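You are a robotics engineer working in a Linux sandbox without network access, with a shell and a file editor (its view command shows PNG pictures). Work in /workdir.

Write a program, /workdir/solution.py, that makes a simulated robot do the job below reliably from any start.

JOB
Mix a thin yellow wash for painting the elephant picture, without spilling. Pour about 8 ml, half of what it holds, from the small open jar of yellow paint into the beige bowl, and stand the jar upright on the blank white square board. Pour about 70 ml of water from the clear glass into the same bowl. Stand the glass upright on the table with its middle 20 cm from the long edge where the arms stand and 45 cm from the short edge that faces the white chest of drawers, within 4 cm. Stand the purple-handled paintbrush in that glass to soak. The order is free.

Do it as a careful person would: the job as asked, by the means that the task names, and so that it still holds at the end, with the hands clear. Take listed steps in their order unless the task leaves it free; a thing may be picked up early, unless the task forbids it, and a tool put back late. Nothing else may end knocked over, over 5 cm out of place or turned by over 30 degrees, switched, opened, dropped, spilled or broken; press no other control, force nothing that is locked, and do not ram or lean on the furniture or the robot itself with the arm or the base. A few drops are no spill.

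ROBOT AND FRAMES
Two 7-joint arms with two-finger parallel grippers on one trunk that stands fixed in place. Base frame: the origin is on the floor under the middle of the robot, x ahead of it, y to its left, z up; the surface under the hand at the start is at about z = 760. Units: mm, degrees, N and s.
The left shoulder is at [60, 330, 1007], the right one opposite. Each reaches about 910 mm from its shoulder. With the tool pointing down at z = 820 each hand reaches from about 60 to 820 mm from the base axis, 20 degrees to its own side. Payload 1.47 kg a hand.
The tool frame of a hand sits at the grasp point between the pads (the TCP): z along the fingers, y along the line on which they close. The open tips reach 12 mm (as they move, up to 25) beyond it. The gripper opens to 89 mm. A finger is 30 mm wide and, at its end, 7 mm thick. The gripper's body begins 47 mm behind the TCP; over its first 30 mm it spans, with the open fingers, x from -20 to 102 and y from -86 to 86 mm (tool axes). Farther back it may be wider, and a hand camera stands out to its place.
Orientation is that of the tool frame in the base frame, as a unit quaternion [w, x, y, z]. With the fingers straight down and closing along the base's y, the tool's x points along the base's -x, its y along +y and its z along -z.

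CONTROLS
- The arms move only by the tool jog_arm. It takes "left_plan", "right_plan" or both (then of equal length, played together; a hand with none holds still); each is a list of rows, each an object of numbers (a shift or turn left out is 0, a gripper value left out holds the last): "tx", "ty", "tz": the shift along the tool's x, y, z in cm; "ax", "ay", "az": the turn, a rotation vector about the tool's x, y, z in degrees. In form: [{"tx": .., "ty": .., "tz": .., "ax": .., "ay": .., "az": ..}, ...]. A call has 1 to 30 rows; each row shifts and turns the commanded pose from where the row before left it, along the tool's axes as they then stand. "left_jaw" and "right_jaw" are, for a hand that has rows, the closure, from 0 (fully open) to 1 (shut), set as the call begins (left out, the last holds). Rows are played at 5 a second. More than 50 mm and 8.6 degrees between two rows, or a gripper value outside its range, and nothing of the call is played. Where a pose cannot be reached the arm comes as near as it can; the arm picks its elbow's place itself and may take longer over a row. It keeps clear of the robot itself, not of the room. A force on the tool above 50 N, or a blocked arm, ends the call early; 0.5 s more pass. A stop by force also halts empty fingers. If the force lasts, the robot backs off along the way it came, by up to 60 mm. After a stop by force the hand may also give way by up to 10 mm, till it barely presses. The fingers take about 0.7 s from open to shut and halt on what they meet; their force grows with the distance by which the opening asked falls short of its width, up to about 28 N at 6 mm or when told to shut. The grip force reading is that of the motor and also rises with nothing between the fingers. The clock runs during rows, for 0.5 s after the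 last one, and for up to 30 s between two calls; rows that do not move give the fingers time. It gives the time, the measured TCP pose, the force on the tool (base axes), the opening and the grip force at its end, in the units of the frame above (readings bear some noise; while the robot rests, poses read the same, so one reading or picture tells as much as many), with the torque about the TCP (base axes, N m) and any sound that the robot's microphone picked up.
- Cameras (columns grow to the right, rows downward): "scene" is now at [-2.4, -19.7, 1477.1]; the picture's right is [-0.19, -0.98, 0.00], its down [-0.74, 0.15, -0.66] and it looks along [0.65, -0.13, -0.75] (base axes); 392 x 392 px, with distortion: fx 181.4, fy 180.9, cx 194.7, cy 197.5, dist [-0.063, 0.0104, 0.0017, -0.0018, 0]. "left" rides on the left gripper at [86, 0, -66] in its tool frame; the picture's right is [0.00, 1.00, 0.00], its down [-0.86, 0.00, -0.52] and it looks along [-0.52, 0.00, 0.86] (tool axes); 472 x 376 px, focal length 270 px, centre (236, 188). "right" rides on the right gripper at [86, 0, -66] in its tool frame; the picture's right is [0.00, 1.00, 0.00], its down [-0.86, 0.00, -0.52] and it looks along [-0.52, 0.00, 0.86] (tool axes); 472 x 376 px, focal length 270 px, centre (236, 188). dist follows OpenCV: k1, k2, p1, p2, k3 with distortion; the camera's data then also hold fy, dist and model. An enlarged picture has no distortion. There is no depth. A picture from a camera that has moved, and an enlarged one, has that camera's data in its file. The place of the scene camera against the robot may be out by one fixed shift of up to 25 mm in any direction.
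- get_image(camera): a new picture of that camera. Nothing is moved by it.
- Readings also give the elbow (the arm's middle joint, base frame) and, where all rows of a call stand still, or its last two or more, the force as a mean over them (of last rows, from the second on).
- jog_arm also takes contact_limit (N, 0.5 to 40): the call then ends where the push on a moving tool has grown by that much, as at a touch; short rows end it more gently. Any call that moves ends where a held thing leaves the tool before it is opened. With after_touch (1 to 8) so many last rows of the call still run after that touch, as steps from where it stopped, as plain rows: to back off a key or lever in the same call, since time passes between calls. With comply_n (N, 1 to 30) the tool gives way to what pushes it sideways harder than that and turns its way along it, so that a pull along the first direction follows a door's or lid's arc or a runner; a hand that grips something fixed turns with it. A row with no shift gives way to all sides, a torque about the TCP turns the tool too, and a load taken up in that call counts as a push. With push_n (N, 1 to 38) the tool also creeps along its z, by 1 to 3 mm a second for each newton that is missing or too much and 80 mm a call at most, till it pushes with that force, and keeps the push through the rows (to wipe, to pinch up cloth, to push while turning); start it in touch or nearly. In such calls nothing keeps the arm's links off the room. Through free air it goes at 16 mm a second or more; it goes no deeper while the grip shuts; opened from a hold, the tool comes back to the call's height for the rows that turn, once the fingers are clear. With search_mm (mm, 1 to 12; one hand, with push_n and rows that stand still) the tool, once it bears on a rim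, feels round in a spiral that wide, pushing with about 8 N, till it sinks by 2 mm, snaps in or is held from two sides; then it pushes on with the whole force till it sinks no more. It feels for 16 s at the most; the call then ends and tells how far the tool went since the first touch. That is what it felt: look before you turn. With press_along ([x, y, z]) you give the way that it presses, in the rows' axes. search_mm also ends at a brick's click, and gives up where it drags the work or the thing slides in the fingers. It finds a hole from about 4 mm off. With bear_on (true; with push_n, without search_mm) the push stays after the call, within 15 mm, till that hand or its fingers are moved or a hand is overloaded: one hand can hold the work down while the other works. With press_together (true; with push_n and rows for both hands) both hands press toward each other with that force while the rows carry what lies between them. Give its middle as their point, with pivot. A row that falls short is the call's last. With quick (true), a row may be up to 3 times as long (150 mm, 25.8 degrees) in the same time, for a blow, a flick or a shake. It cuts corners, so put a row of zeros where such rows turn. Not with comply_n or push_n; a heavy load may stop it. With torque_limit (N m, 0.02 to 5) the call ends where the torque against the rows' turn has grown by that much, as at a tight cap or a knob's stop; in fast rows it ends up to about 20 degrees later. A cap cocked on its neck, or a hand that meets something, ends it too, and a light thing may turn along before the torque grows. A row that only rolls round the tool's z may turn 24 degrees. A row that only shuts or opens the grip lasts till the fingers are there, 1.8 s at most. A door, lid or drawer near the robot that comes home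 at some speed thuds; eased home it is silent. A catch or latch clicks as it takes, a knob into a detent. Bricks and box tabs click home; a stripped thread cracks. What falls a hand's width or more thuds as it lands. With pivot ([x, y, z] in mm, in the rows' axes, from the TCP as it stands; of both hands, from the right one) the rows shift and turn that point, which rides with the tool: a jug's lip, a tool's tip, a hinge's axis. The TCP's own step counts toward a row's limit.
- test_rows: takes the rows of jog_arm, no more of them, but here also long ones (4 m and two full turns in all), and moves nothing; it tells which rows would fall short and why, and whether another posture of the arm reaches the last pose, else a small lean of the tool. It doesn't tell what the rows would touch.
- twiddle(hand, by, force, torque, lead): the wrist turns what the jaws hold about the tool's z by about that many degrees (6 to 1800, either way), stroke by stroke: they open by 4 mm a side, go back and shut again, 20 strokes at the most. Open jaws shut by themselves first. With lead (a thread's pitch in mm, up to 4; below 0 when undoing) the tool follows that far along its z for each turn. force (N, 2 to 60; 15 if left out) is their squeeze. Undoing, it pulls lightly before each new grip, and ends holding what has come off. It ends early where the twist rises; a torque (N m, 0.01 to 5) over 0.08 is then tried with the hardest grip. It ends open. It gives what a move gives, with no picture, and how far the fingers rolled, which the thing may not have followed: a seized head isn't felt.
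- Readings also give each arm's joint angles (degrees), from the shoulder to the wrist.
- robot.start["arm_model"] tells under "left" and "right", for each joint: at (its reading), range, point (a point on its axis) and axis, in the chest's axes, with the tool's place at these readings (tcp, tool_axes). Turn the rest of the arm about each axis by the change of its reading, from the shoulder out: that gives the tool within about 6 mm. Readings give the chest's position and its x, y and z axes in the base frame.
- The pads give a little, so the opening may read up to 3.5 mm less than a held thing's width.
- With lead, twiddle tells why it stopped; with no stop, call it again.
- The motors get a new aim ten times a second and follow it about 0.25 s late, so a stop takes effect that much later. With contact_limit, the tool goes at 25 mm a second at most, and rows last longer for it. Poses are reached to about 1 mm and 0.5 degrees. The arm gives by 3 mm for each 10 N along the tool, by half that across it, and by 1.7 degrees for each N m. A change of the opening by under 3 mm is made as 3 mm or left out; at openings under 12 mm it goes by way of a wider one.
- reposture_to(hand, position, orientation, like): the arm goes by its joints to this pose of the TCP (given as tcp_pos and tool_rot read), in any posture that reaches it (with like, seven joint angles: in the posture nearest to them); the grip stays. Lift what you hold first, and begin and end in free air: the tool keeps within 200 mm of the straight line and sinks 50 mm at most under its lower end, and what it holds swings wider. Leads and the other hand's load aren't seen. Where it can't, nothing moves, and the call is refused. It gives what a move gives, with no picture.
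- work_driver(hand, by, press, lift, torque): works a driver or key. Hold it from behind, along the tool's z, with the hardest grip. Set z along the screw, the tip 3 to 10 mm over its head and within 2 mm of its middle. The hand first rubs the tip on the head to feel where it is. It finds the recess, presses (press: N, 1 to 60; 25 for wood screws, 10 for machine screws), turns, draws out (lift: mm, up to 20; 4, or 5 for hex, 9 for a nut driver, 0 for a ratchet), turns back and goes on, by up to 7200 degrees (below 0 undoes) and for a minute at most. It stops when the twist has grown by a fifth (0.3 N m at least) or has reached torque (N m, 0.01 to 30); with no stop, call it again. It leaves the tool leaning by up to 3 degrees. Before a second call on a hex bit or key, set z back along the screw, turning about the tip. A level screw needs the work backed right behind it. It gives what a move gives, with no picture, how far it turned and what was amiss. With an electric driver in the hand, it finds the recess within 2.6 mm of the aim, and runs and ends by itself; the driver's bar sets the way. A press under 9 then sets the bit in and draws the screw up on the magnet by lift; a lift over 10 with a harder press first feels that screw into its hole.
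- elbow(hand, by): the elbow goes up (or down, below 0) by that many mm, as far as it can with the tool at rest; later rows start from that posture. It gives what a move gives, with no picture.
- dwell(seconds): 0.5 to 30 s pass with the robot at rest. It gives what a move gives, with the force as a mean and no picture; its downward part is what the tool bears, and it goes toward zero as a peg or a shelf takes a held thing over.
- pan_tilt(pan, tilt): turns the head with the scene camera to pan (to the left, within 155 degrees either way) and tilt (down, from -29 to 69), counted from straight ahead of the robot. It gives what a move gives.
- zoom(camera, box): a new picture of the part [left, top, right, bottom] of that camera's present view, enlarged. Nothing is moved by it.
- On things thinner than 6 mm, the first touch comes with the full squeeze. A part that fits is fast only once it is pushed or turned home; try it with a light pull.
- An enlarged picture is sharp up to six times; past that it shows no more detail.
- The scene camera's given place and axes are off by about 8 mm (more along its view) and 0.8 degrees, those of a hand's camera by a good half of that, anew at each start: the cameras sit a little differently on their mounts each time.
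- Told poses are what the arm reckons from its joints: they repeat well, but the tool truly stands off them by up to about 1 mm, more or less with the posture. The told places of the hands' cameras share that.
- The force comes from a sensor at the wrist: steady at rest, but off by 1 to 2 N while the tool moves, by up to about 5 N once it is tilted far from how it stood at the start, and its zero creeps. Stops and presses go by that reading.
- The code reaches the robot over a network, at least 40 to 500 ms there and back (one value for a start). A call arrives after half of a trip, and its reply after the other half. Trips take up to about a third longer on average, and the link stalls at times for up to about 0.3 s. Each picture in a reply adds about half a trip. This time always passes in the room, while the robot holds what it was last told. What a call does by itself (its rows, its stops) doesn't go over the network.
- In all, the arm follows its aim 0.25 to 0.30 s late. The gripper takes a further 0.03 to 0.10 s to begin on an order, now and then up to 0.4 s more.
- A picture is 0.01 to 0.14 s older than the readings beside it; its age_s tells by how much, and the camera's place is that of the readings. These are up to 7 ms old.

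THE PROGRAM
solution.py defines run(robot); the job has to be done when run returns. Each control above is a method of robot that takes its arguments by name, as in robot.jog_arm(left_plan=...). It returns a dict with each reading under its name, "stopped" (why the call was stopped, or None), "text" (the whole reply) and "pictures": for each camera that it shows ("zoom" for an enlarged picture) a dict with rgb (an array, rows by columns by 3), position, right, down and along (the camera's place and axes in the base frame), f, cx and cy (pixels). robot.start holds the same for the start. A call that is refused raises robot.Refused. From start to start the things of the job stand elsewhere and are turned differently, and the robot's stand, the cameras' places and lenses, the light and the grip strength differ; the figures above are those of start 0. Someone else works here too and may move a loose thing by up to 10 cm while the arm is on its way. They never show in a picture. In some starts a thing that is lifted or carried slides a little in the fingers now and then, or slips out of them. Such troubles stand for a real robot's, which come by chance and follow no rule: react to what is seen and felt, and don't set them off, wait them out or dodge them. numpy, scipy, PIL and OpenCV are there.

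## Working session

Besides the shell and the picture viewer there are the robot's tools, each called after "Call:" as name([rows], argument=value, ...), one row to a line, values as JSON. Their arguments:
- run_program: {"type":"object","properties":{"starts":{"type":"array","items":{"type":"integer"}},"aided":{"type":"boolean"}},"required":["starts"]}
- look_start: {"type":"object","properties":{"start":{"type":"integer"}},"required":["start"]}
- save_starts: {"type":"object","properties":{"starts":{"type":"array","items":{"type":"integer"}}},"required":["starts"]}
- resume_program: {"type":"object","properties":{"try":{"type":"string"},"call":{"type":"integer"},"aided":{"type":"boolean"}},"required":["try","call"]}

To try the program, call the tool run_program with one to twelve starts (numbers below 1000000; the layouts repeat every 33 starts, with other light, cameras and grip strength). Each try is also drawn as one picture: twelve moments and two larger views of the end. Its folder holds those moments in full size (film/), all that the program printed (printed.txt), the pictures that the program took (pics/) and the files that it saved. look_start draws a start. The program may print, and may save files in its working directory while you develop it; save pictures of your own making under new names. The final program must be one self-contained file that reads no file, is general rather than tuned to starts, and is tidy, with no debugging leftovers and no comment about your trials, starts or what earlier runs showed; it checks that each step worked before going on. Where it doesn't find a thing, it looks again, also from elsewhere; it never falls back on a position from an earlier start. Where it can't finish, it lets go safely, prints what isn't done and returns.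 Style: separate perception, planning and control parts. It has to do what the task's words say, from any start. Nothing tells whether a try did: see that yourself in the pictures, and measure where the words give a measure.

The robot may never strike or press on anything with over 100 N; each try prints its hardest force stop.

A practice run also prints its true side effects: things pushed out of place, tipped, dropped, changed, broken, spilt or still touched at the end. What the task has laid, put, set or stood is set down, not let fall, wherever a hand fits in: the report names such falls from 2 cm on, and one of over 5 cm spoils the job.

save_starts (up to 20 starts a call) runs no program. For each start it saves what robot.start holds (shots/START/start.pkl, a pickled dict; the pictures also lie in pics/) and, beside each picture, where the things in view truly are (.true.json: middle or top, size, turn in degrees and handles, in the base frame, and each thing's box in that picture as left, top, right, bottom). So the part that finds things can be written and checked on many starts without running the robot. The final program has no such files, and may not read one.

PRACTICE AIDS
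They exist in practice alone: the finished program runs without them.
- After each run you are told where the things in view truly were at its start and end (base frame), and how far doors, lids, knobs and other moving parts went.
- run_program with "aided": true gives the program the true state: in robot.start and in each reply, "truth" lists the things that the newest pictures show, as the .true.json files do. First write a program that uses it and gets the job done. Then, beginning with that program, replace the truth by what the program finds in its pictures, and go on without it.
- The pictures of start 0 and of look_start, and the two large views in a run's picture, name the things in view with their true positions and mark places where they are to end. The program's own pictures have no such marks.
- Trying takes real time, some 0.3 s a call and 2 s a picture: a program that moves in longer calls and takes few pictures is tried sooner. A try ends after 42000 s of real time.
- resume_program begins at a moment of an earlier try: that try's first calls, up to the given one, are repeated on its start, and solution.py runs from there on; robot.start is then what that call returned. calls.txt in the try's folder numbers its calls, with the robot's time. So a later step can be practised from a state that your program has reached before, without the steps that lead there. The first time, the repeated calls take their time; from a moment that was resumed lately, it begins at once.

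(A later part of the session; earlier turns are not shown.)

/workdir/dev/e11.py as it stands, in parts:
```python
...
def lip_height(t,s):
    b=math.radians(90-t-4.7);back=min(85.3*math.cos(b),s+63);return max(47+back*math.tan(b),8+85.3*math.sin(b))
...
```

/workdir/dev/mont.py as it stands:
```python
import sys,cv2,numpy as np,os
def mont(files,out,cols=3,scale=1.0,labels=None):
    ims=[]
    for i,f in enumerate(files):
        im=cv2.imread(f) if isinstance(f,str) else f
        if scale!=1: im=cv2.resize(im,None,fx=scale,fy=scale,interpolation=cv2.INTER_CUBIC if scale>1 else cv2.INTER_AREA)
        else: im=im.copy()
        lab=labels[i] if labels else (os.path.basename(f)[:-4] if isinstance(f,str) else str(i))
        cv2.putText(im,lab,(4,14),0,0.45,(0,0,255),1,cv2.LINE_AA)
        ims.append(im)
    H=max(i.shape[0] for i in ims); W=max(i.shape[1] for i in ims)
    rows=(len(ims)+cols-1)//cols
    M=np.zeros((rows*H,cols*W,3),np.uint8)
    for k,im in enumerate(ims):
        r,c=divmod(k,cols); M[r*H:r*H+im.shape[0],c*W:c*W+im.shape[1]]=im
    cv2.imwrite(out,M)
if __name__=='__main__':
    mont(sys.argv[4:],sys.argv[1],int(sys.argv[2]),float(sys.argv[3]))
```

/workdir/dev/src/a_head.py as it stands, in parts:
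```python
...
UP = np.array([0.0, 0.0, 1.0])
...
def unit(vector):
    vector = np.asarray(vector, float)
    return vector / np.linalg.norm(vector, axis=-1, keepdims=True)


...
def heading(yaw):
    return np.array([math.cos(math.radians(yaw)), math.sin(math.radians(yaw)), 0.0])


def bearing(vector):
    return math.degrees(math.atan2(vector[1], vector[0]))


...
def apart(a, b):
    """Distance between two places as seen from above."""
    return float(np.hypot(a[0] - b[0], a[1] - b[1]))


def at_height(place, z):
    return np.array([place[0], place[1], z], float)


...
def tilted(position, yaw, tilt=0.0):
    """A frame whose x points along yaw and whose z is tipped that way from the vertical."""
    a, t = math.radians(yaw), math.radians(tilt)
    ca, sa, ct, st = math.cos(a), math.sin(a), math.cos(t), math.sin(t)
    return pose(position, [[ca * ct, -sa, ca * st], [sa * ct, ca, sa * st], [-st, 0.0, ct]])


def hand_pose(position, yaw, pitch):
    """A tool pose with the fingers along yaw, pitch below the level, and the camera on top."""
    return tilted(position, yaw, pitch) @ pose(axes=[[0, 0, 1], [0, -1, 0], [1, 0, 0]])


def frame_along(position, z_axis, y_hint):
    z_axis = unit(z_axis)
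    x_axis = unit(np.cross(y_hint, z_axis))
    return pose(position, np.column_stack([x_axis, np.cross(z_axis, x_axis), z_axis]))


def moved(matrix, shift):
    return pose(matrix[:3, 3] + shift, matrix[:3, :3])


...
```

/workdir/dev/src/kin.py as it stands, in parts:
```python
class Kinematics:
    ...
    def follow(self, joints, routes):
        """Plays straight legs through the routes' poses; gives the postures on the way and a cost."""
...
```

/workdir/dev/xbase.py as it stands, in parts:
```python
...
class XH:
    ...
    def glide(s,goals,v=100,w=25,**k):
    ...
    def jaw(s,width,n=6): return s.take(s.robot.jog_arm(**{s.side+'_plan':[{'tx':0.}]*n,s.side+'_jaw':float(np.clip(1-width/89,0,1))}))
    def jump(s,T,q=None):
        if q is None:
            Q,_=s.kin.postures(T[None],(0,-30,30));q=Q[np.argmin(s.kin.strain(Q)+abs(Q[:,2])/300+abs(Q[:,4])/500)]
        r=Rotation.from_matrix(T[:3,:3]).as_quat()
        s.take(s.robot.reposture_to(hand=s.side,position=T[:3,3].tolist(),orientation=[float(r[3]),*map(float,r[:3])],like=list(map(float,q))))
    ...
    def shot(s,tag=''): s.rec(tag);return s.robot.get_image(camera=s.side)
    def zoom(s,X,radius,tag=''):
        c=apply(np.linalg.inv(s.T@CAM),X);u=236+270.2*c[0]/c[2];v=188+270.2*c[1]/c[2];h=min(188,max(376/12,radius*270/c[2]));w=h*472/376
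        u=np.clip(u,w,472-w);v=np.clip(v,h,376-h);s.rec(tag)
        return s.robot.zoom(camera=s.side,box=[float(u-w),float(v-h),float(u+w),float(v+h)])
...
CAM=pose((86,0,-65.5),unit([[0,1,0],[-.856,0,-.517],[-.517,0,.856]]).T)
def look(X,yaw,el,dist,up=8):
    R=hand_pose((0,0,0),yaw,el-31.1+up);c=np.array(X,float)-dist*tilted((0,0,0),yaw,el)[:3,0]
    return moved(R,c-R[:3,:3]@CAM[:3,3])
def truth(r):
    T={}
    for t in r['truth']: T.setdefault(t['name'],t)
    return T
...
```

Call:
run_program(starts=[1,2,3,4,6,7], aided=true)

```text
start 1: the program ran to its end; ended at 82 s after 32 calls; force stops 0; side effects: water glass tipped; spilled 60 ml or g; water glass is still touched; something was spilt; picture: runs/016_start1/film.png
truly, at the start (base frame, mm): paint jar middle [715.0, 292.0, 779.0], turned -172.0 degrees; bead bowl middle [341.0, -81.0, 781.0], turned -98.0 degrees; blank board middle [319.0, 281.0, 762.0], turned -131.0 degrees; rinsing glass middle [792.0, -256.0, 803.0], turned 151.0 degrees; craft table top top [620.0, 50.0, 760.0], turned -90.0 degrees; flat paintbrush middle [568.0, -54.0, 767.0], turned 45.0 degrees; marker cap middle [542.0, 734.0, 766.0], turned 85.0 degrees; marker cap middle [532.0, 760.0, 766.0], turned 92.0 degrees; blue marker pen middle [595.0, 730.0, 766.0], turned 85.0 degrees; red marker pen middle [585.0, 762.0, 766.0], turned 92.0 degrees; tape roll middle [530.0, -137.0, 763.0], turned 96.0 degrees; eraser middle [520.0, -250.0, 766.0], turned -65.0 degrees; stick-on mirror middle [532.0, 369.0, 762.0], turned -90.0 degrees; stick-on mirror middle [559.0, 374.0, 762.0], turned -90.0 degrees
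truly, at the end (base frame, mm): paint jar middle [715.0, 292.0, 779.0], turned -172.0 degrees; bead bowl middle [341.0, -81.0, 781.0], turned -98.0 degrees; blank board middle [319.0, 281.0, 762.0], turned -131.0 degrees; rinsing glass middle [396.0, -394.0, 836.0], turned -128.0 degrees; craft table top top [620.0, 50.0, 760.0], turned -90.0 degrees; flat paintbrush middle [568.0, -54.0, 767.0], turned 45.0 degrees; eraser middle [520.0, -250.0, 766.0], turned -65.0 degrees; colouring pencil middle [571.0, -473.0, 763.0], turned -2.0 degrees; colouring pencil middle [577.0, -504.0, 763.0], turned 1.0 degrees; colouring pencil middle [583.0, -534.0, 763.0], turned 4.0 degrees; dryer switch middle [676.0, -385.0, 810.0], slid to -0.0 (shut 0.0, open 16.0); tape roll middle [530.0, -137.0, 763.0], turned 96.0 degrees; craft dryer middle [669.0, -383.0, 783.0], turned 160.0 degrees; crumpled paper middle [529.0, -640.0, 783.0], turned -90.0 degrees; mixing cup middle [650.0, -195.0, 776.0], turned -90.0 degrees; pencil middle [634.0, -142.0, 763.0], turned -14.0 degrees
truly, parts that move: dryer switch slides from 0 (shut) to 16 (open) mm: -0 at the start, -0 to -0 on the way, -0 at the end; glue pump slides from 0 (shut) to 13 (open) mm: -0 at the start, -0 to -0 on the way, -0 at the end
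10 8 5 62 weight -2.76 poured 0.21 40

start 2: the program ran to its end; ended at 75 s after 32 calls; force stops 0; side effects: water glass tipped; spilled 73 ml or g; water glass is still touched; something was spilt; picture: runs/016_start2/film.png
truly, at the start (base frame, mm): paint jar middle [616.0, 298.0, 779.0], turned 140.0 degrees; bead bowl middle [403.0, 32.0, 781.0], turned 125.0 degrees; blank board middle [348.0, 243.0, 762.0], turned 119.0 degrees; rinsing glass middle [867.0, -278.0, 803.0], turned -4.0 degrees; craft table top top [620.0, 50.0, 760.0], turned -90.0 degrees; flat paintbrush middle [568.0, -53.0, 767.0], turned 45.0 degrees; tape roll middle [530.0, -137.0, 763.0], turned 96.0 degrees; eraser middle [520.0, -250.0, 766.0], turned -65.0 degrees; marker cap middle [593.0, 185.0, 766.0], turned 75.0 degrees; pencil middle [634.0, -142.0, 763.0], turned -14.0 degrees; mixing cup middle [650.0, -195.0, 776.0], turned -90.0 degrees; elephant picture middle [631.0, 29.0, 762.0], turned -107.0 degrees
truly, at the end (base frame, mm): paint jar middle [616.0, 298.0, 779.0], turned 140.0 degrees; bead bowl middle [403.0, 32.0, 781.0], turned 125.0 degrees; blank board middle [348.0, 243.0, 762.0], turned 119.0 degrees; rinsing glass middle [392.0, -400.0, 853.0], turned 31.0 degrees; craft table top top [620.0, 50.0, 760.0], turned -90.0 degrees; flat paintbrush middle [568.0, -53.0, 767.0], turned 45.0 degrees; eraser middle [520.0, -250.0, 766.0], turned -65.0 degrees; colouring pencil middle [571.0, -473.0, 763.0], turned -2.0 degrees; colouring pencil middle [577.0, -503.0, 763.0], turned 1.0 degrees; colouring pencil middle [583.0, -534.0, 763.0], turned 4.0 degrees; dryer switch middle [676.0, -385.0, 810.0], slid to -0.0 (shut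 0.0, open 16.0); tape roll middle [530.0, -137.0, 763.0], turned 96.0 degrees; craft dryer middle [669.0, -382.0, 783.0], turned 160.0 degrees; stick-on mirror middle [532.0, 369.0, 762.0], turned -90.0 degrees; stick-on mirror middle [541.0, 326.0, 762.0], turned -90.0 degrees; backing card middle [550.0, 350.0, 760.0], turned -78.0 degrees
truly, parts that move: shavings drawer slides from 0 (shut) to 52 (open) mm: -0 at the start, -0 to -0 on the way, -0 at the end; glue pump slides from 0 (shut) to 13 (open) mm: -0 at the start, -0 to -0 on the way, -0 at the end; dryer switch slides from 0 (shut) to 16 (open) mm: -0 at the start, -0 to -0 on the way, -0 at the end
10 25 5 62 weight -3.13 poured 0.79 35

start 3: the program ran to its end; ended at 77 s after 32 calls; force stops 0; side effects: water glass tipped; spilled 72 ml or g; water glass is still touched; something was spilt; picture: runs/016_start3/film.png
truly, at the start (base frame, mm): paint jar middle [666.0, 270.0, 779.0], turned -103.0 degrees; bead bowl middle [362.0, -99.0, 781.0], turned 73.0 degrees; blank board middle [313.0, 402.0, 762.0], turned -91.0 degrees; rinsing glass middle [804.0, -263.0, 803.0], turned -104.0 degrees; craft table top top [620.0, 50.0, 760.0], turned -90.0 degrees; flat paintbrush middle [362.0, 7.0, 763.0], turned -8.0 degrees; marker cap middle [542.0, 734.0, 766.0], turned 85.0 degrees; marker cap middle [532.0, 760.0, 766.0], turned 92.0 degrees; blue marker pen middle [595.0, 730.0, 766.0], turned 85.0 degrees; red marker pen middle [585.0, 762.0, 766.0], turned 92.0 degrees; stick-on mirror middle [532.0, 369.0, 762.0], turned -90.0 degrees; stick-on mirror middle [559.0, 374.0, 762.0], turned -90.0 degrees; backing card middle [550.0, 350.0, 760.0], turned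 -78.0 degrees; eraser middle [520.0, -250.0, 766.0], turned -65.0 degrees; tape roll middle [530.0, -137.0, 763.0], turned 96.0 degrees; stick-on mirror middle [541.0, 326.0, 762.0], turned -90.0 degrees
truly, at the end (base frame, mm): paint jar middle [666.0, 270.0, 779.0], turned -103.0 degrees; bead bowl middle [362.0, -99.0, 781.0], turned 73.0 degrees; blank board middle [313.0, 402.0, 762.0], turned -91.0 degrees; rinsing glass middle [404.0, -401.0, 857.0], turned 70.0 degrees; craft table top top [620.0, 50.0, 760.0], turned -90.0 degrees; flat paintbrush middle [362.0, 7.0, 763.0], turned -8.0 degrees; eraser middle [520.0, -250.0, 766.0], turned -65.0 degrees; colouring pencil middle [571.0, -473.0, 763.0], turned -2.0 degrees; colouring pencil middle [577.0, -503.0, 763.0], turned 1.0 degrees; colouring pencil middle [583.0, -534.0, 763.0], turned 4.0 degrees; dryer switch middle [676.0, -385.0, 810.0], slid to -0.0 (shut 0.0, open 16.0); craft dryer middle [669.0, -382.0, 783.0], turned 160.0 degrees; crumpled paper middle [529.0, -640.0, 783.0], turned -90.0 degrees; tape roll middle [530.0, -137.0, 763.0], turned 96.0 degrees; mixing cup middle [650.0, -195.0, 776.0], turned -90.0 degrees; stick-on mirror middle [541.0, 326.0, 762.0], turned -90.0 degrees
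truly, parts that move: dryer switch slides from 0 (shut) to 16 (open) mm: -0 at the start, -0 to -0 on the way, -0 at the end; shavings drawer slides from 0 (shut) to 52 (open) mm: -0 at the start, -0 to -0 on the way, -0 at the end; glue pump slides from 0 (shut) to 13 (open) mm: -0 at the start, -0 to -0 on the way, -0 at the end
0 15 5 62 weight -2.99 poured 0.59 40

start 4: the program ran to its end; ended at 78 s after 32 calls; force stops 0; side effects: water glass tipped; spilled 73 ml or g; water glass is still touched; something was spilt; picture: runs/016_start4/film.png
truly, at the start (base frame, mm): paint jar middle [530.0, 253.0, 779.0], turned 161.0 degrees; bead bowl middle [310.0, -40.0, 781.0], turned 97.0 degrees; blank board middle [318.0, 144.0, 762.0], turned 77.0 degrees; rinsing glass middle [873.0, -288.0, 803.0], turned 151.0 degrees; craft table top top [620.0, 50.0, 760.0], turned -90.0 degrees; flat paintbrush middle [568.0, -54.0, 767.0], turned 45.0 degrees; eraser middle [520.0, -250.0, 766.0], turned -65.0 degrees; tape roll middle [530.0, -137.0, 763.0], turned 96.0 degrees; mixing cup middle [650.0, -195.0, 776.0], turned -90.0 degrees; pencil middle [634.0, -142.0, 763.0], turned -14.0 degrees; dryer switch middle [676.0, -385.0, 810.0], slid to 0.0 (shut 0.0, open 16.0); craft dryer middle [669.0, -383.0, 783.0], turned 160.0 degrees; colouring pencil middle [571.0, -473.0, 763.0], turned -2.0 degrees; marker cap middle [593.0, 185.0, 766.0], turned 75.0 degrees; colouring pencil middle [577.0, -504.0, 763.0], turned 1.0 degrees; elephant picture middle [631.0, 29.0, 762.0], turned -107.0 degrees
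truly, at the end (base frame, mm): paint jar middle [530.0, 253.0, 779.0], turned 161.0 degrees; bead bowl middle [310.0, -40.0, 781.0], turned 97.0 degrees; blank board middle [318.0, 144.0, 762.0], turned 77.0 degrees; rinsing glass middle [395.0, -385.0, 860.0], turned -124.0 degrees; craft table top top [620.0, 50.0, 760.0], turned -90.0 degrees; flat paintbrush middle [568.0, -54.0, 767.0], turned 45.0 degrees; eraser middle [520.0, -250.0, 766.0], turned -65.0 degrees; colouring pencil middle [571.0, -473.0, 763.0], turned -2.0 degrees; colouring pencil middle [577.0, -504.0, 763.0], turned 1.0 degrees; colouring pencil middle [583.0, -534.0, 763.0], turned 4.0 degrees; tape roll middle [530.0, -137.0, 763.0], turned 96.0 degrees; dryer switch middle [676.0, -385.0, 810.0], slid to 0.0 (shut 0.0, open 16.0); craft dryer middle [669.0, -383.0, 783.0], turned 160.0 degrees; crumpled paper middle [529.0, -640.0, 783.0], turned -90.0 degrees; mixing cup middle [650.0, -195.0, 776.0], turned -90.0 degrees; pencil middle [634.0, -142.0, 763.0], turned -14.0 degrees
truly, parts that move: dryer switch slides from 0 (shut) to 16 (open) mm: 0 at the start, 0 to 0 on the way, 0 at the end; shavings drawer slides from 0 (shut) to 52 (open) mm: -0 at the start, -0 to -0 on the way, -0 at the end; glue pump slides from 0 (shut) to 13 (open) mm: -0 at the start, -0 to -0 on the way, -0 at the end
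20 15 5 62 weight -3.05 poured 0.39 35

start 6: the program ran to its end; ended at 76 s after 32 calls; force stops 0; side effects: water glass tipped; spilled 74 ml or g; water glass is still touched; something was spilt; picture: runs/016_start6/film.png
truly, at the start (base frame, mm): paint jar middle [619.0, 236.0, 779.0], turned -35.0 degrees; bead bowl middle [350.0, -1.0, 781.0], turned 131.0 degrees; blank board middle [412.0, 316.0, 762.0], turned -159.0 degrees; rinsing glass middle [775.0, -220.0, 803.0], turned -99.0 degrees; craft table top top [620.0, 50.0, 760.0], turned -90.0 degrees; flat paintbrush middle [568.0, -54.0, 767.0], turned 45.0 degrees; marker cap middle [593.0, 185.0, 766.0], turned 75.0 degrees; stick-on mirror middle [541.0, 325.0, 762.0], turned -90.0 degrees; stick-on mirror middle [568.0, 331.0, 762.0], turned -90.0 degrees; marker pen middle [644.0, 172.0, 766.0], turned 75.0 degrees; backing card middle [550.0, 350.0, 760.0], turned -78.0 degrees; stick-on mirror middle [532.0, 369.0, 762.0], turned -90.0 degrees; tape roll middle [530.0, -137.0, 763.0], turned 96.0 degrees; stick-on mirror middle [559.0, 374.0, 762.0], turned -90.0 degrees; elephant picture middle [631.0, 29.0, 762.0], turned -107.0 degrees; eraser middle [520.0, -250.0, 766.0], turned -65.0 degrees
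truly, at the end (base frame, mm): paint jar middle [619.0, 236.0, 779.0], turned -35.0 degrees; bead bowl middle [350.0, -1.0, 781.0], turned 131.0 degrees; blank board middle [412.0, 316.0, 762.0], turned -159.0 degrees; rinsing glass middle [394.0, -399.0, 858.0], turned 66.0 degrees; craft table top top [620.0, 50.0, 760.0], turned -90.0 degrees; flat paintbrush middle [568.0, -54.0, 767.0], turned 45.0 degrees; eraser middle [520.0, -250.0, 766.0], turned -65.0 degrees; colouring pencil middle [571.0, -473.0, 763.0], turned -2.0 degrees; colouring pencil middle [577.0, -504.0, 763.0], turned 1.0 degrees; colouring pencil middle [583.0, -534.0, 763.0], turned 4.0 degrees; dryer switch middle [676.0, -385.0, 810.0], slid to -0.0 (shut 0.0, open 16.0); tape roll middle [530.0, -137.0, 763.0], turned 96.0 degrees; crumpled paper middle [529.0, -640.0, 783.0], turned -90.0 degrees; craft dryer middle [669.0, -383.0, 783.0], turned 160.0 degrees; mixing cup middle [650.0, -195.0, 776.0], turned -90.0 degrees; stick-on mirror middle [532.0, 369.0, 762.0], turned -90.0 degrees
truly, parts that move: glue pump slides from 0 (shut) to 13 (open) mm: -0 at the start, -0 to -0 on the way, -0 at the end; dryer switch slides from 0 (shut) to 16 (open) mm: -0 at the start, -0 to -0 on the way, -0 at the end
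10 40 3 64 weight -3.23 poured 0.51 40

start 7: the program ran to its end; ended at 72 s after 32 calls; force stops 0; side effects: water glass tipped; spilled 75 ml or g; water glass is still touched; something was spilt; picture: runs/016_start7/film.png
truly, at the start (base frame, mm): paint jar middle [596.0, 334.0, 779.0], turned 38.0 degrees; bead bowl middle [316.0, 73.0, 781.0], turned -167.0 degrees; blank board middle [329.0, 332.0, 762.0], turned -128.0 degrees; rinsing glass middle [865.0, -192.0, 803.0], turned 81.0 degrees; craft table top top [620.0, 150.0, 760.0], turned -90.0 degrees; flat paintbrush middle [568.0, 47.0, 767.0], turned 45.0 degrees; eraser middle [520.0, -150.0, 766.0], turned -65.0 degrees; tape roll middle [530.0, -37.0, 763.0], turned 96.0 degrees; marker cap middle [593.0, 285.0, 766.0], turned 75.0 degrees
truly, at the end (base frame, mm): paint jar middle [596.0, 334.0, 779.0], turned 38.0 degrees; bead bowl middle [316.0, 73.0, 781.0], turned -167.0 degrees; blank board middle [329.0, 332.0, 762.0], turned -128.0 degrees; rinsing glass middle [412.0, -309.0, 858.0], turned -103.0 degrees; craft table top top [620.0, 150.0, 760.0], turned -90.0 degrees; flat paintbrush middle [568.0, 47.0, 767.0], turned 45.0 degrees; colouring pencil middle [571.0, -373.0, 763.0], turned -2.0 degrees; eraser middle [520.0, -150.0, 766.0], turned -65.0 degrees; colouring pencil middle [577.0, -403.0, 763.0], turned 1.0 degrees; colouring pencil middle [583.0, -434.0, 763.0], turned 4.0 degrees; dryer switch middle [676.0, -285.0, 810.0], slid to 0.0 (shut 0.0, open 16.0); crumpled paper middle [529.0, -540.0, 783.0], turned -90.0 degrees; craft dryer middle [669.0, -282.0, 783.0], turned 160.0 degrees; tape roll middle [530.0, -37.0, 763.0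], turned 96.0 degrees; mixing cup middle [650.0, -95.0, 776.0], turned -90.0 degrees; pencil middle [634.0, -42.0, 763.0], turned -14.0 degrees
truly, parts that move: dryer switch slides from 0 (shut) to 16 (open) mm: 0 at the start, 0 to 0 on the way, 0 at the end; shavings drawer slides from 0 (shut) to 52 (open) mm: -0 at the start, -0 to -0 on the way, -0 at the end; glue pump slides from 0 (shut) to 13 (open) mm: -0 at the start, -0 to -0 on the way, -0 at the end
-10 25 5 62 weight -2.93 poured 0.45 30
```

```bash
cd /workdir && ls runs/016_start1/pics/*.png | xargs -n1 basename | tr '\n' ' '; python3 - <<'EOF'
import sys,glob;sys.path.insert(0,'dev');from mont import *
F=[];L=[]
for s,l in zip([1,2,3,4,6,7],['+10 8/s','+10 25/s','0 15/s','+20 15/s','+10 40/s','-10 25/s']):
    z=sorted(glob.glob(f'runs/016_start{s}/pics/*zoom.png'));F.append(z[-1]);L.append(l)
mont(F,'dev/v.png',3,1.1,L)
EOF
```

```text
000_left.png 000_right.png 000_scene.png 004_zoom.png 008_zoom.png 009_right.png 017_right.png 023_right.png 024_zoom.png 032_right.png 033_zoom.png 035_right.png 038_zoom.png 
```

View /workdir/dev/v.png

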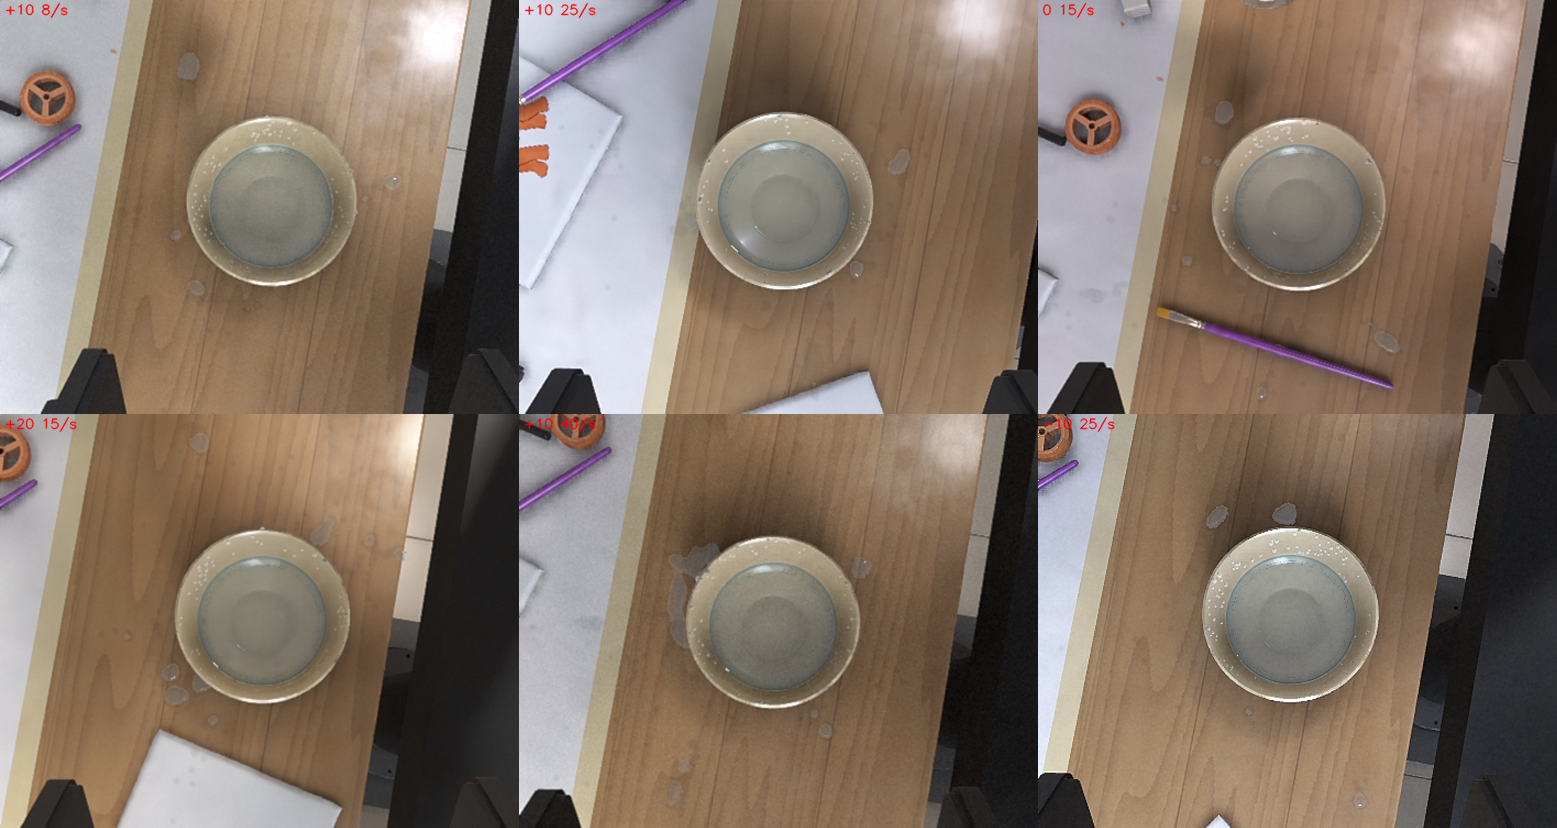

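```bash
cd /workdir && python3 - <<'EOF'
import sys,glob;sys.path.insert(0,'dev');from mont import *
F=[];L=[]
for s in [1,2,7]:
    z=sorted(glob.glob(f'runs/016_start{s}/pics/*.png'))[3:]
    for i in(0,3,6,7):F.append(z[i]);L.append(f'{s} '+z[i][-13:])
mont(F,'dev/v.png',4,0.85,L)
EOF
```

```text
(no output)
```

View /workdir/dev/v.png

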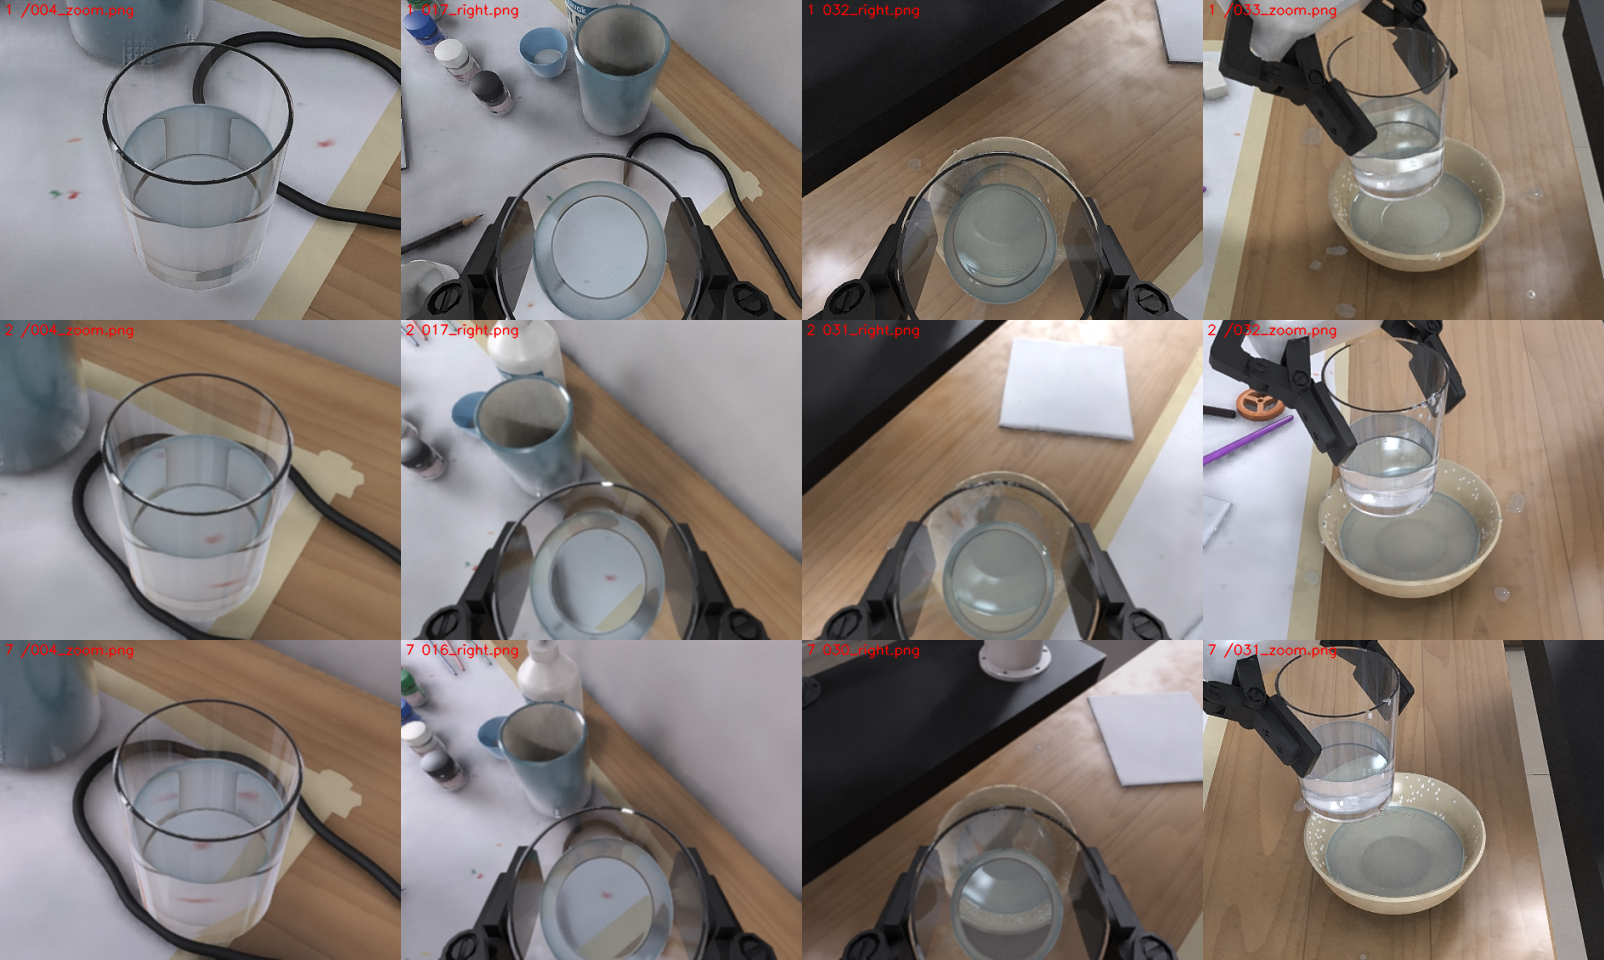

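```bash
cd /workdir && ls runs/016_start1/film/ | tr '\n' ' '; python3 dev/mont.py dev/v.png 2 0.8 $(ls runs/016_start1/film/*.png | tail -2) $(ls runs/016_start2/film/*.png | tail -2); tail -5 runs/016_start1/calls.txt
```

```text
00_0s.png 01_7s.png 02_13s.png 03_28s.png 04_35s.png 05_42s.png 06_47s.png 07_53s.png 08_58s.png 09_71s.png 10_78s.png 11_82s.png 28 65.4 s zoom
29 67.9 s reposture_to
30 71.5 s jog_arm
31 78.2 s jog_arm
32 81.9 s dwell
```

View /workdir/dev/v.png

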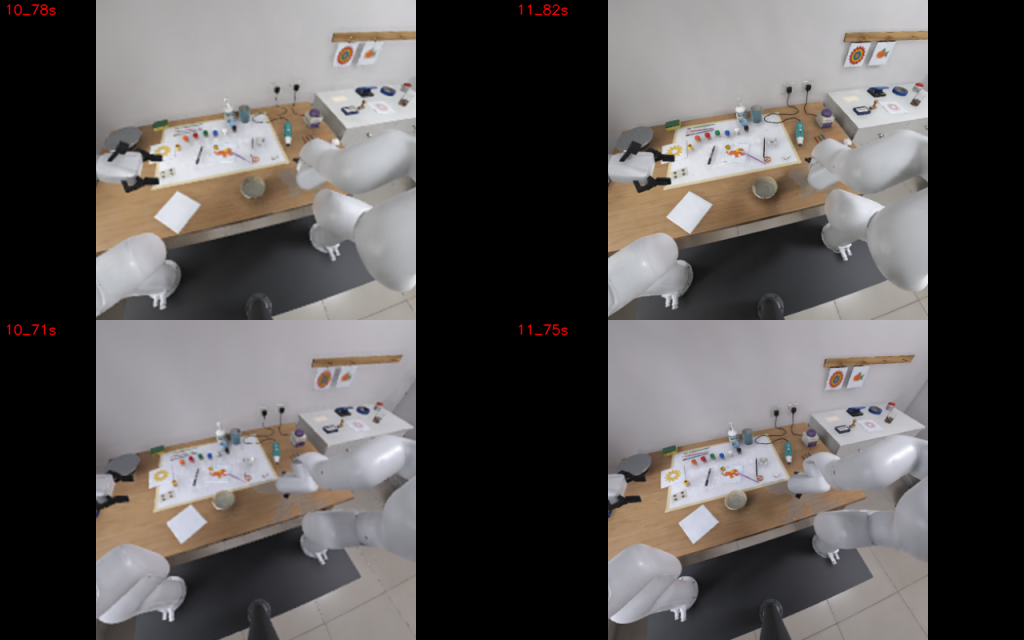

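```bash
cd /workdir
cat > dev/e12.py <<'EOF'
def run(robot):
    L=XH(robot,'left');R=XH(robot,'right')
    gl=np.array([409,-147,845.]);c=np.array([568,46,767.]);d=unit(heading(45)+[0,0,math.tan(math.radians(4))])
    R.glide(moved(R.T,120*UP));R.jump(look(gl,100,40,420))
    tip=c+94.5*d;g=c-42*d
    B=frame_along(tip,-d,np.cross(UP,d))
    L.jump(look(c,-40,88,240,0));L.zoom(c,85,'brush');L.zoom(tip-20*d,30,'tip');L.zoom(c-80*d,30,'end')
    G=hand_pose(at_height(g,786),-135,90)
    L.jump(moved(G,150*UP));L.shot('hi');L.jaw(22);L.glide(moved(G,40*UP));L.shot('hover');L.glide(moved(G,8*UP),v=40)
    print(L.glide(moved(G,-6*UP),v=6,contact_limit=3),L.T[:3,3],L.F,L.w);L.glide(moved(L.T,1.2*UP));L.shot('down');L.jaw(0);print(L.T[:3,3],L.F,L.w,L.r['left_grip_force']);L.shot('shut')
    if B[:3,1]@L.T[:3,1]<0: B=frame_along(tip,-d,-np.cross(UP,d))
    hold=np.linalg.inv(B)@L.T;print(np.linalg.inv(hold))
    L.glide(moved(L.T,100*UP),v=50);L.shot('lifted')
    best=[]
    for y in range(-180,180,20):
        def BP(p): return frame_along(p,tilted((0,0,0),y,31)[:3,2],-tilted((0,0,0),y)[:3,1])@hold
        rt=[BP(gl+50*UP),BP(gl+8*UP),BP(at_height(gl,770)-18*heading(y))]
        tr,cost=L.kin.follow(L.q[None],np.array([rt]));best.append((cost[0],y,rt))
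    best.sort(key=lambda b:b[0]);print([(round(b[0],1),b[1]) for b in best[:6]]);rt=best[0][2]
    L.glide(rt[0],w=30);R.zoom(gl+50*UP,130,'above');L.shot('above');L.glide(rt[1],v=40);L.glide(rt[2],v=30);print(L.F,L.T[:3,2]);R.zoom(gl,110,'in');L.shot('in')
    L.jaw(30);R.zoom(gl,110,'open');L.glide(moved(L.T,-70*L.T[:3,2]),v=50);robot.dwell(seconds=3);R.zoom(gl,110,'away');L.shot('away')
    json.dump(dict(left=L.log,right=R.log),open('log.json','w'))
EOF
cat dev/src/a_head.py dev/src/kin.py dev/xbase.py dev/e12.py > solution.py
```

```text
(no output)
```

Call:
resume_program(try="015_start0", call=55)

```text
start 0: the program ran to its end; ended at 167 s after 32 calls; force stops 0; side effects: none; picture: runs/017_start0/film.png
truly, at the start (base frame, mm): paint jar middle [664.0, 386.0, 779.0], turned 1.0 degrees; bead bowl middle [291.0, 10.0, 781.0], turned 151.0 degrees; blank board middle [431.0, 263.0, 762.0], turned 155.0 degrees; rinsing glass middle [765.0, -136.0, 803.0], turned 117.0 degrees; craft table top top [620.0, 150.0, 760.0], turned -90.0 degrees; flat paintbrush middle [568.0, 46.0, 767.0], turned 45.0 degrees; eraser middle [520.0, -150.0, 766.0], turned -65.0 degrees; tape roll middle [530.0, -37.0, 763.0], turned 96.0 degrees; dryer switch middle [676.0, -285.0, 810.0], slid to -0.0 (shut 0.0, open 16.0); mixing cup middle [650.0, -95.0, 776.0], turned -90.0 degrees; colouring pencil middle [571.0, -373.0, 763.0], turned -2.0 degrees; craft dryer middle [669.0, -283.0, 783.0], turned 160.0 degrees; pencil middle [634.0, -42.0, 763.0], turned -14.0 degrees; colouring pencil middle [577.0, -404.0, 763.0], turned 1.0 degrees; colouring pencil middle [583.0, -434.0, 763.0], turned 4.0 degrees; stick-on mirror middle [532.0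, 469.0, 762.0], turned -90.0 degrees
truly, at the end (base frame, mm): paint jar middle [664.0, 386.0, 779.0], turned 1.0 degrees; bead bowl middle [291.0, 10.0, 781.0], turned 151.0 degrees; blank board middle [431.0, 263.0, 762.0], turned 155.0 degrees; rinsing glass middle [409.0, -147.0, 803.0], turned 171.0 degrees; craft table top top [620.0, 150.0, 760.0], turned -90.0 degrees; flat paintbrush middle [387.0, -166.0, 845.0], turned 39.0 degrees; eraser middle [520.0, -150.0, 766.0], turned -65.0 degrees; tape roll middle [530.0, -37.0, 763.0], turned 96.0 degrees; crumpled paper middle [529.0, -540.0, 783.0], turned -90.0 degrees; mixing cup middle [650.0, -95.0, 776.0], turned -90.0 degrees; pencil middle [634.0, -42.0, 763.0], turned -14.0 degrees; colouring pencil middle [577.0, -404.0, 763.0], turned 1.0 degrees; colouring pencil middle [583.0, -434.0, 763.0], turned 4.0 degrees; colouring pencil middle [571.0, -373.0, 763.0], turned -2.0 degrees; dryer switch middle [676.0, -285.0, 810.0], slid to -0.0 (shut 0.0, open 16.0); craft dryer middle [669.0, -283.0, 783.0], turned 160.0 degrees
truly, parts that move: dryer switch slides from 0 (shut) to 16 (open) mm: -0 at the start, -0 to -0 on the way, -0 at the end; glue pump slides from 0 (shut) to 13 (open) mm: -0 at the start, -0 to -0 on the way, -0 at the end; shavings drawer slides from 0 (shut) to 52 (open) mm: -0 at the start, -0 to -0 on the way, -0 at the end
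STOP stopped in row 13 (left hand): the force on the tool changed by as much as was asked; the commanded pose now lies on the row's line, as far along as the tool got
stopped in row 13 (left hand): the force on the tool changed by as much as was asked; the commanded pose now lies on the row's line, as far along as the tool got [537.7  16.4 785. ] [-0.1 -0.2  0.9] 22.0
[538.   16.5 785.6] [ 0.1 -0.3  0.2] 6.1 27.1
[[   0.1   -0.     1.  -136.3]
 [  -0.     1.     0.    -1.3]
 [  -1.    -0.     0.1   11.9]
 [   0.     0.     0.     1. ]]
[(np.float64(0.2), -140), (np.float64(0.2), -120), (np.float64(0.2), -160), (np.float64(0.2), -100), (np.float64(0.4), -80), (np.float64(0.7), 40)]
[-0.5 -0.2  3.6] [-0.7 -0.6 -0.5]
```

```bash
cd /workdir; python3 dev/mont.py dev/v.png 4 0.8 $(ls runs/017_start0/pics/*.png | tail -n 14)
```

```text
(no output)
```

View /workdir/dev/v.png

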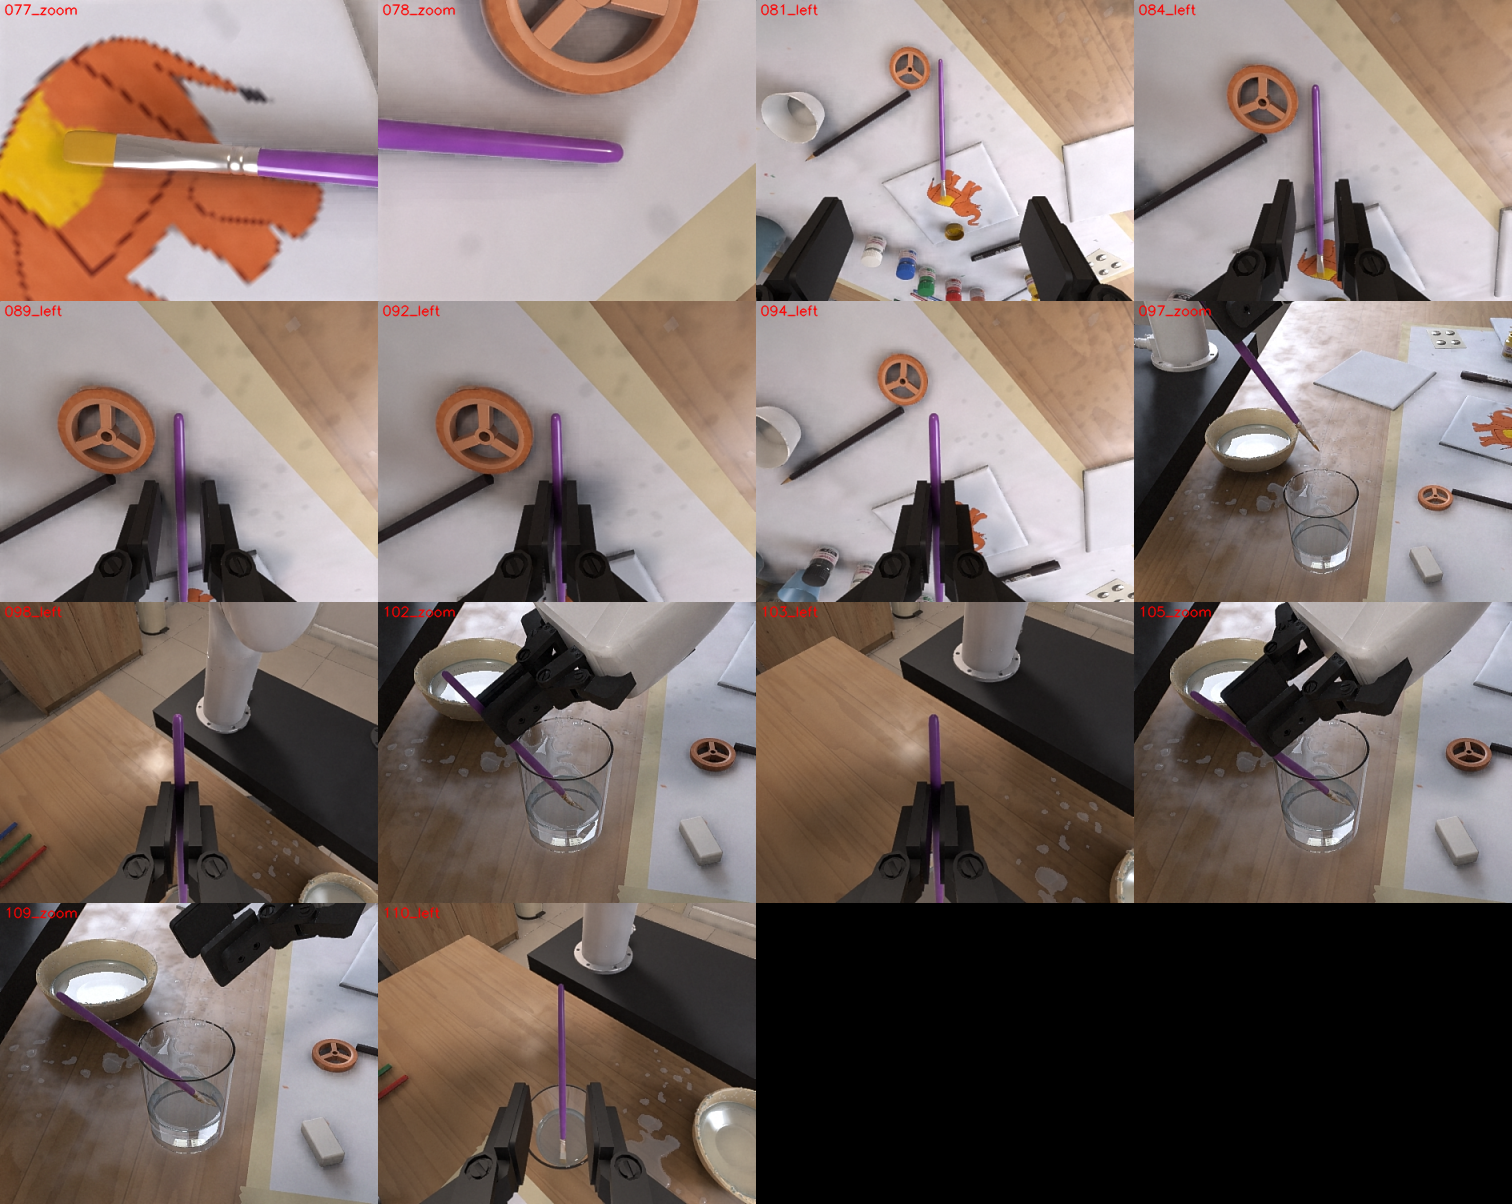

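```bash
cd /workdir
cat > dev/e13.py <<'EOF'
def over(x,y,tilt): 
    R=hand_pose((0,0,0),0,58.9-tilt);return moved(R,np.array([x,y,1220.])-R[:3,:3]@CAM[:3,3])
def run(robot):
    L=XH(robot,'left');R=XH(robot,'right');T=truth(robot.start)
    L.jump(over(330,380,0));R.jump(over(330,-620,0));R.shot('corner');TT=dict(T)
    for H,st in((L,[(330,380,0),(660,380,8),(660,40,8)]),(R,[(330,-300,0),(660,-300,8),(330,40,0)])):
        for x,y,t in st:
            for dx,dy in((0,70),(0,0),(-70,0)):
                H.glide(over(x+dx,y+dy-35,t),v=240);TT.update(truth(H.shot('survey')))
        H.glide(over(400,450 if H is L else -450,0),v=240)
    json.dump(TT,open('truth.json','w'));C=lambda n:np.array(TT[n].get('centre',TT[n].get('top')),float)
    jar=C('paint jar');az=bearing(jar-L.kin.shoulder);far=apart(jar,L.kin.shoulder)>760
    G=hand_pose(at_height(jar,793),az+(15 if far else 45),35 if far else 45)
    L.jump(moved(G,200*UP));L.glide(moved(G,100*UP));L.shot('jarhover');L.zoom(jar+10*UP,35,'jarzoom');L.glide(moved(G,200*UP))
    b=C('flat paintbrush');L.jump(look(b,bearing(b-L.kin.shoulder),85,260,0));L.shot('brush')
    b=C('blank board');L.jump(hand_pose(at_height(b,880),bearing(b-L.kin.shoulder)+90,45));L.shot('board')
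    json.dump(dict(left=L.log,right=R.log),open('log.json','w'))
EOF
cat dev/src/a_head.py dev/src/kin.py dev/xbase.py dev/e13.py > solution.py
```

```text
(no output)
```

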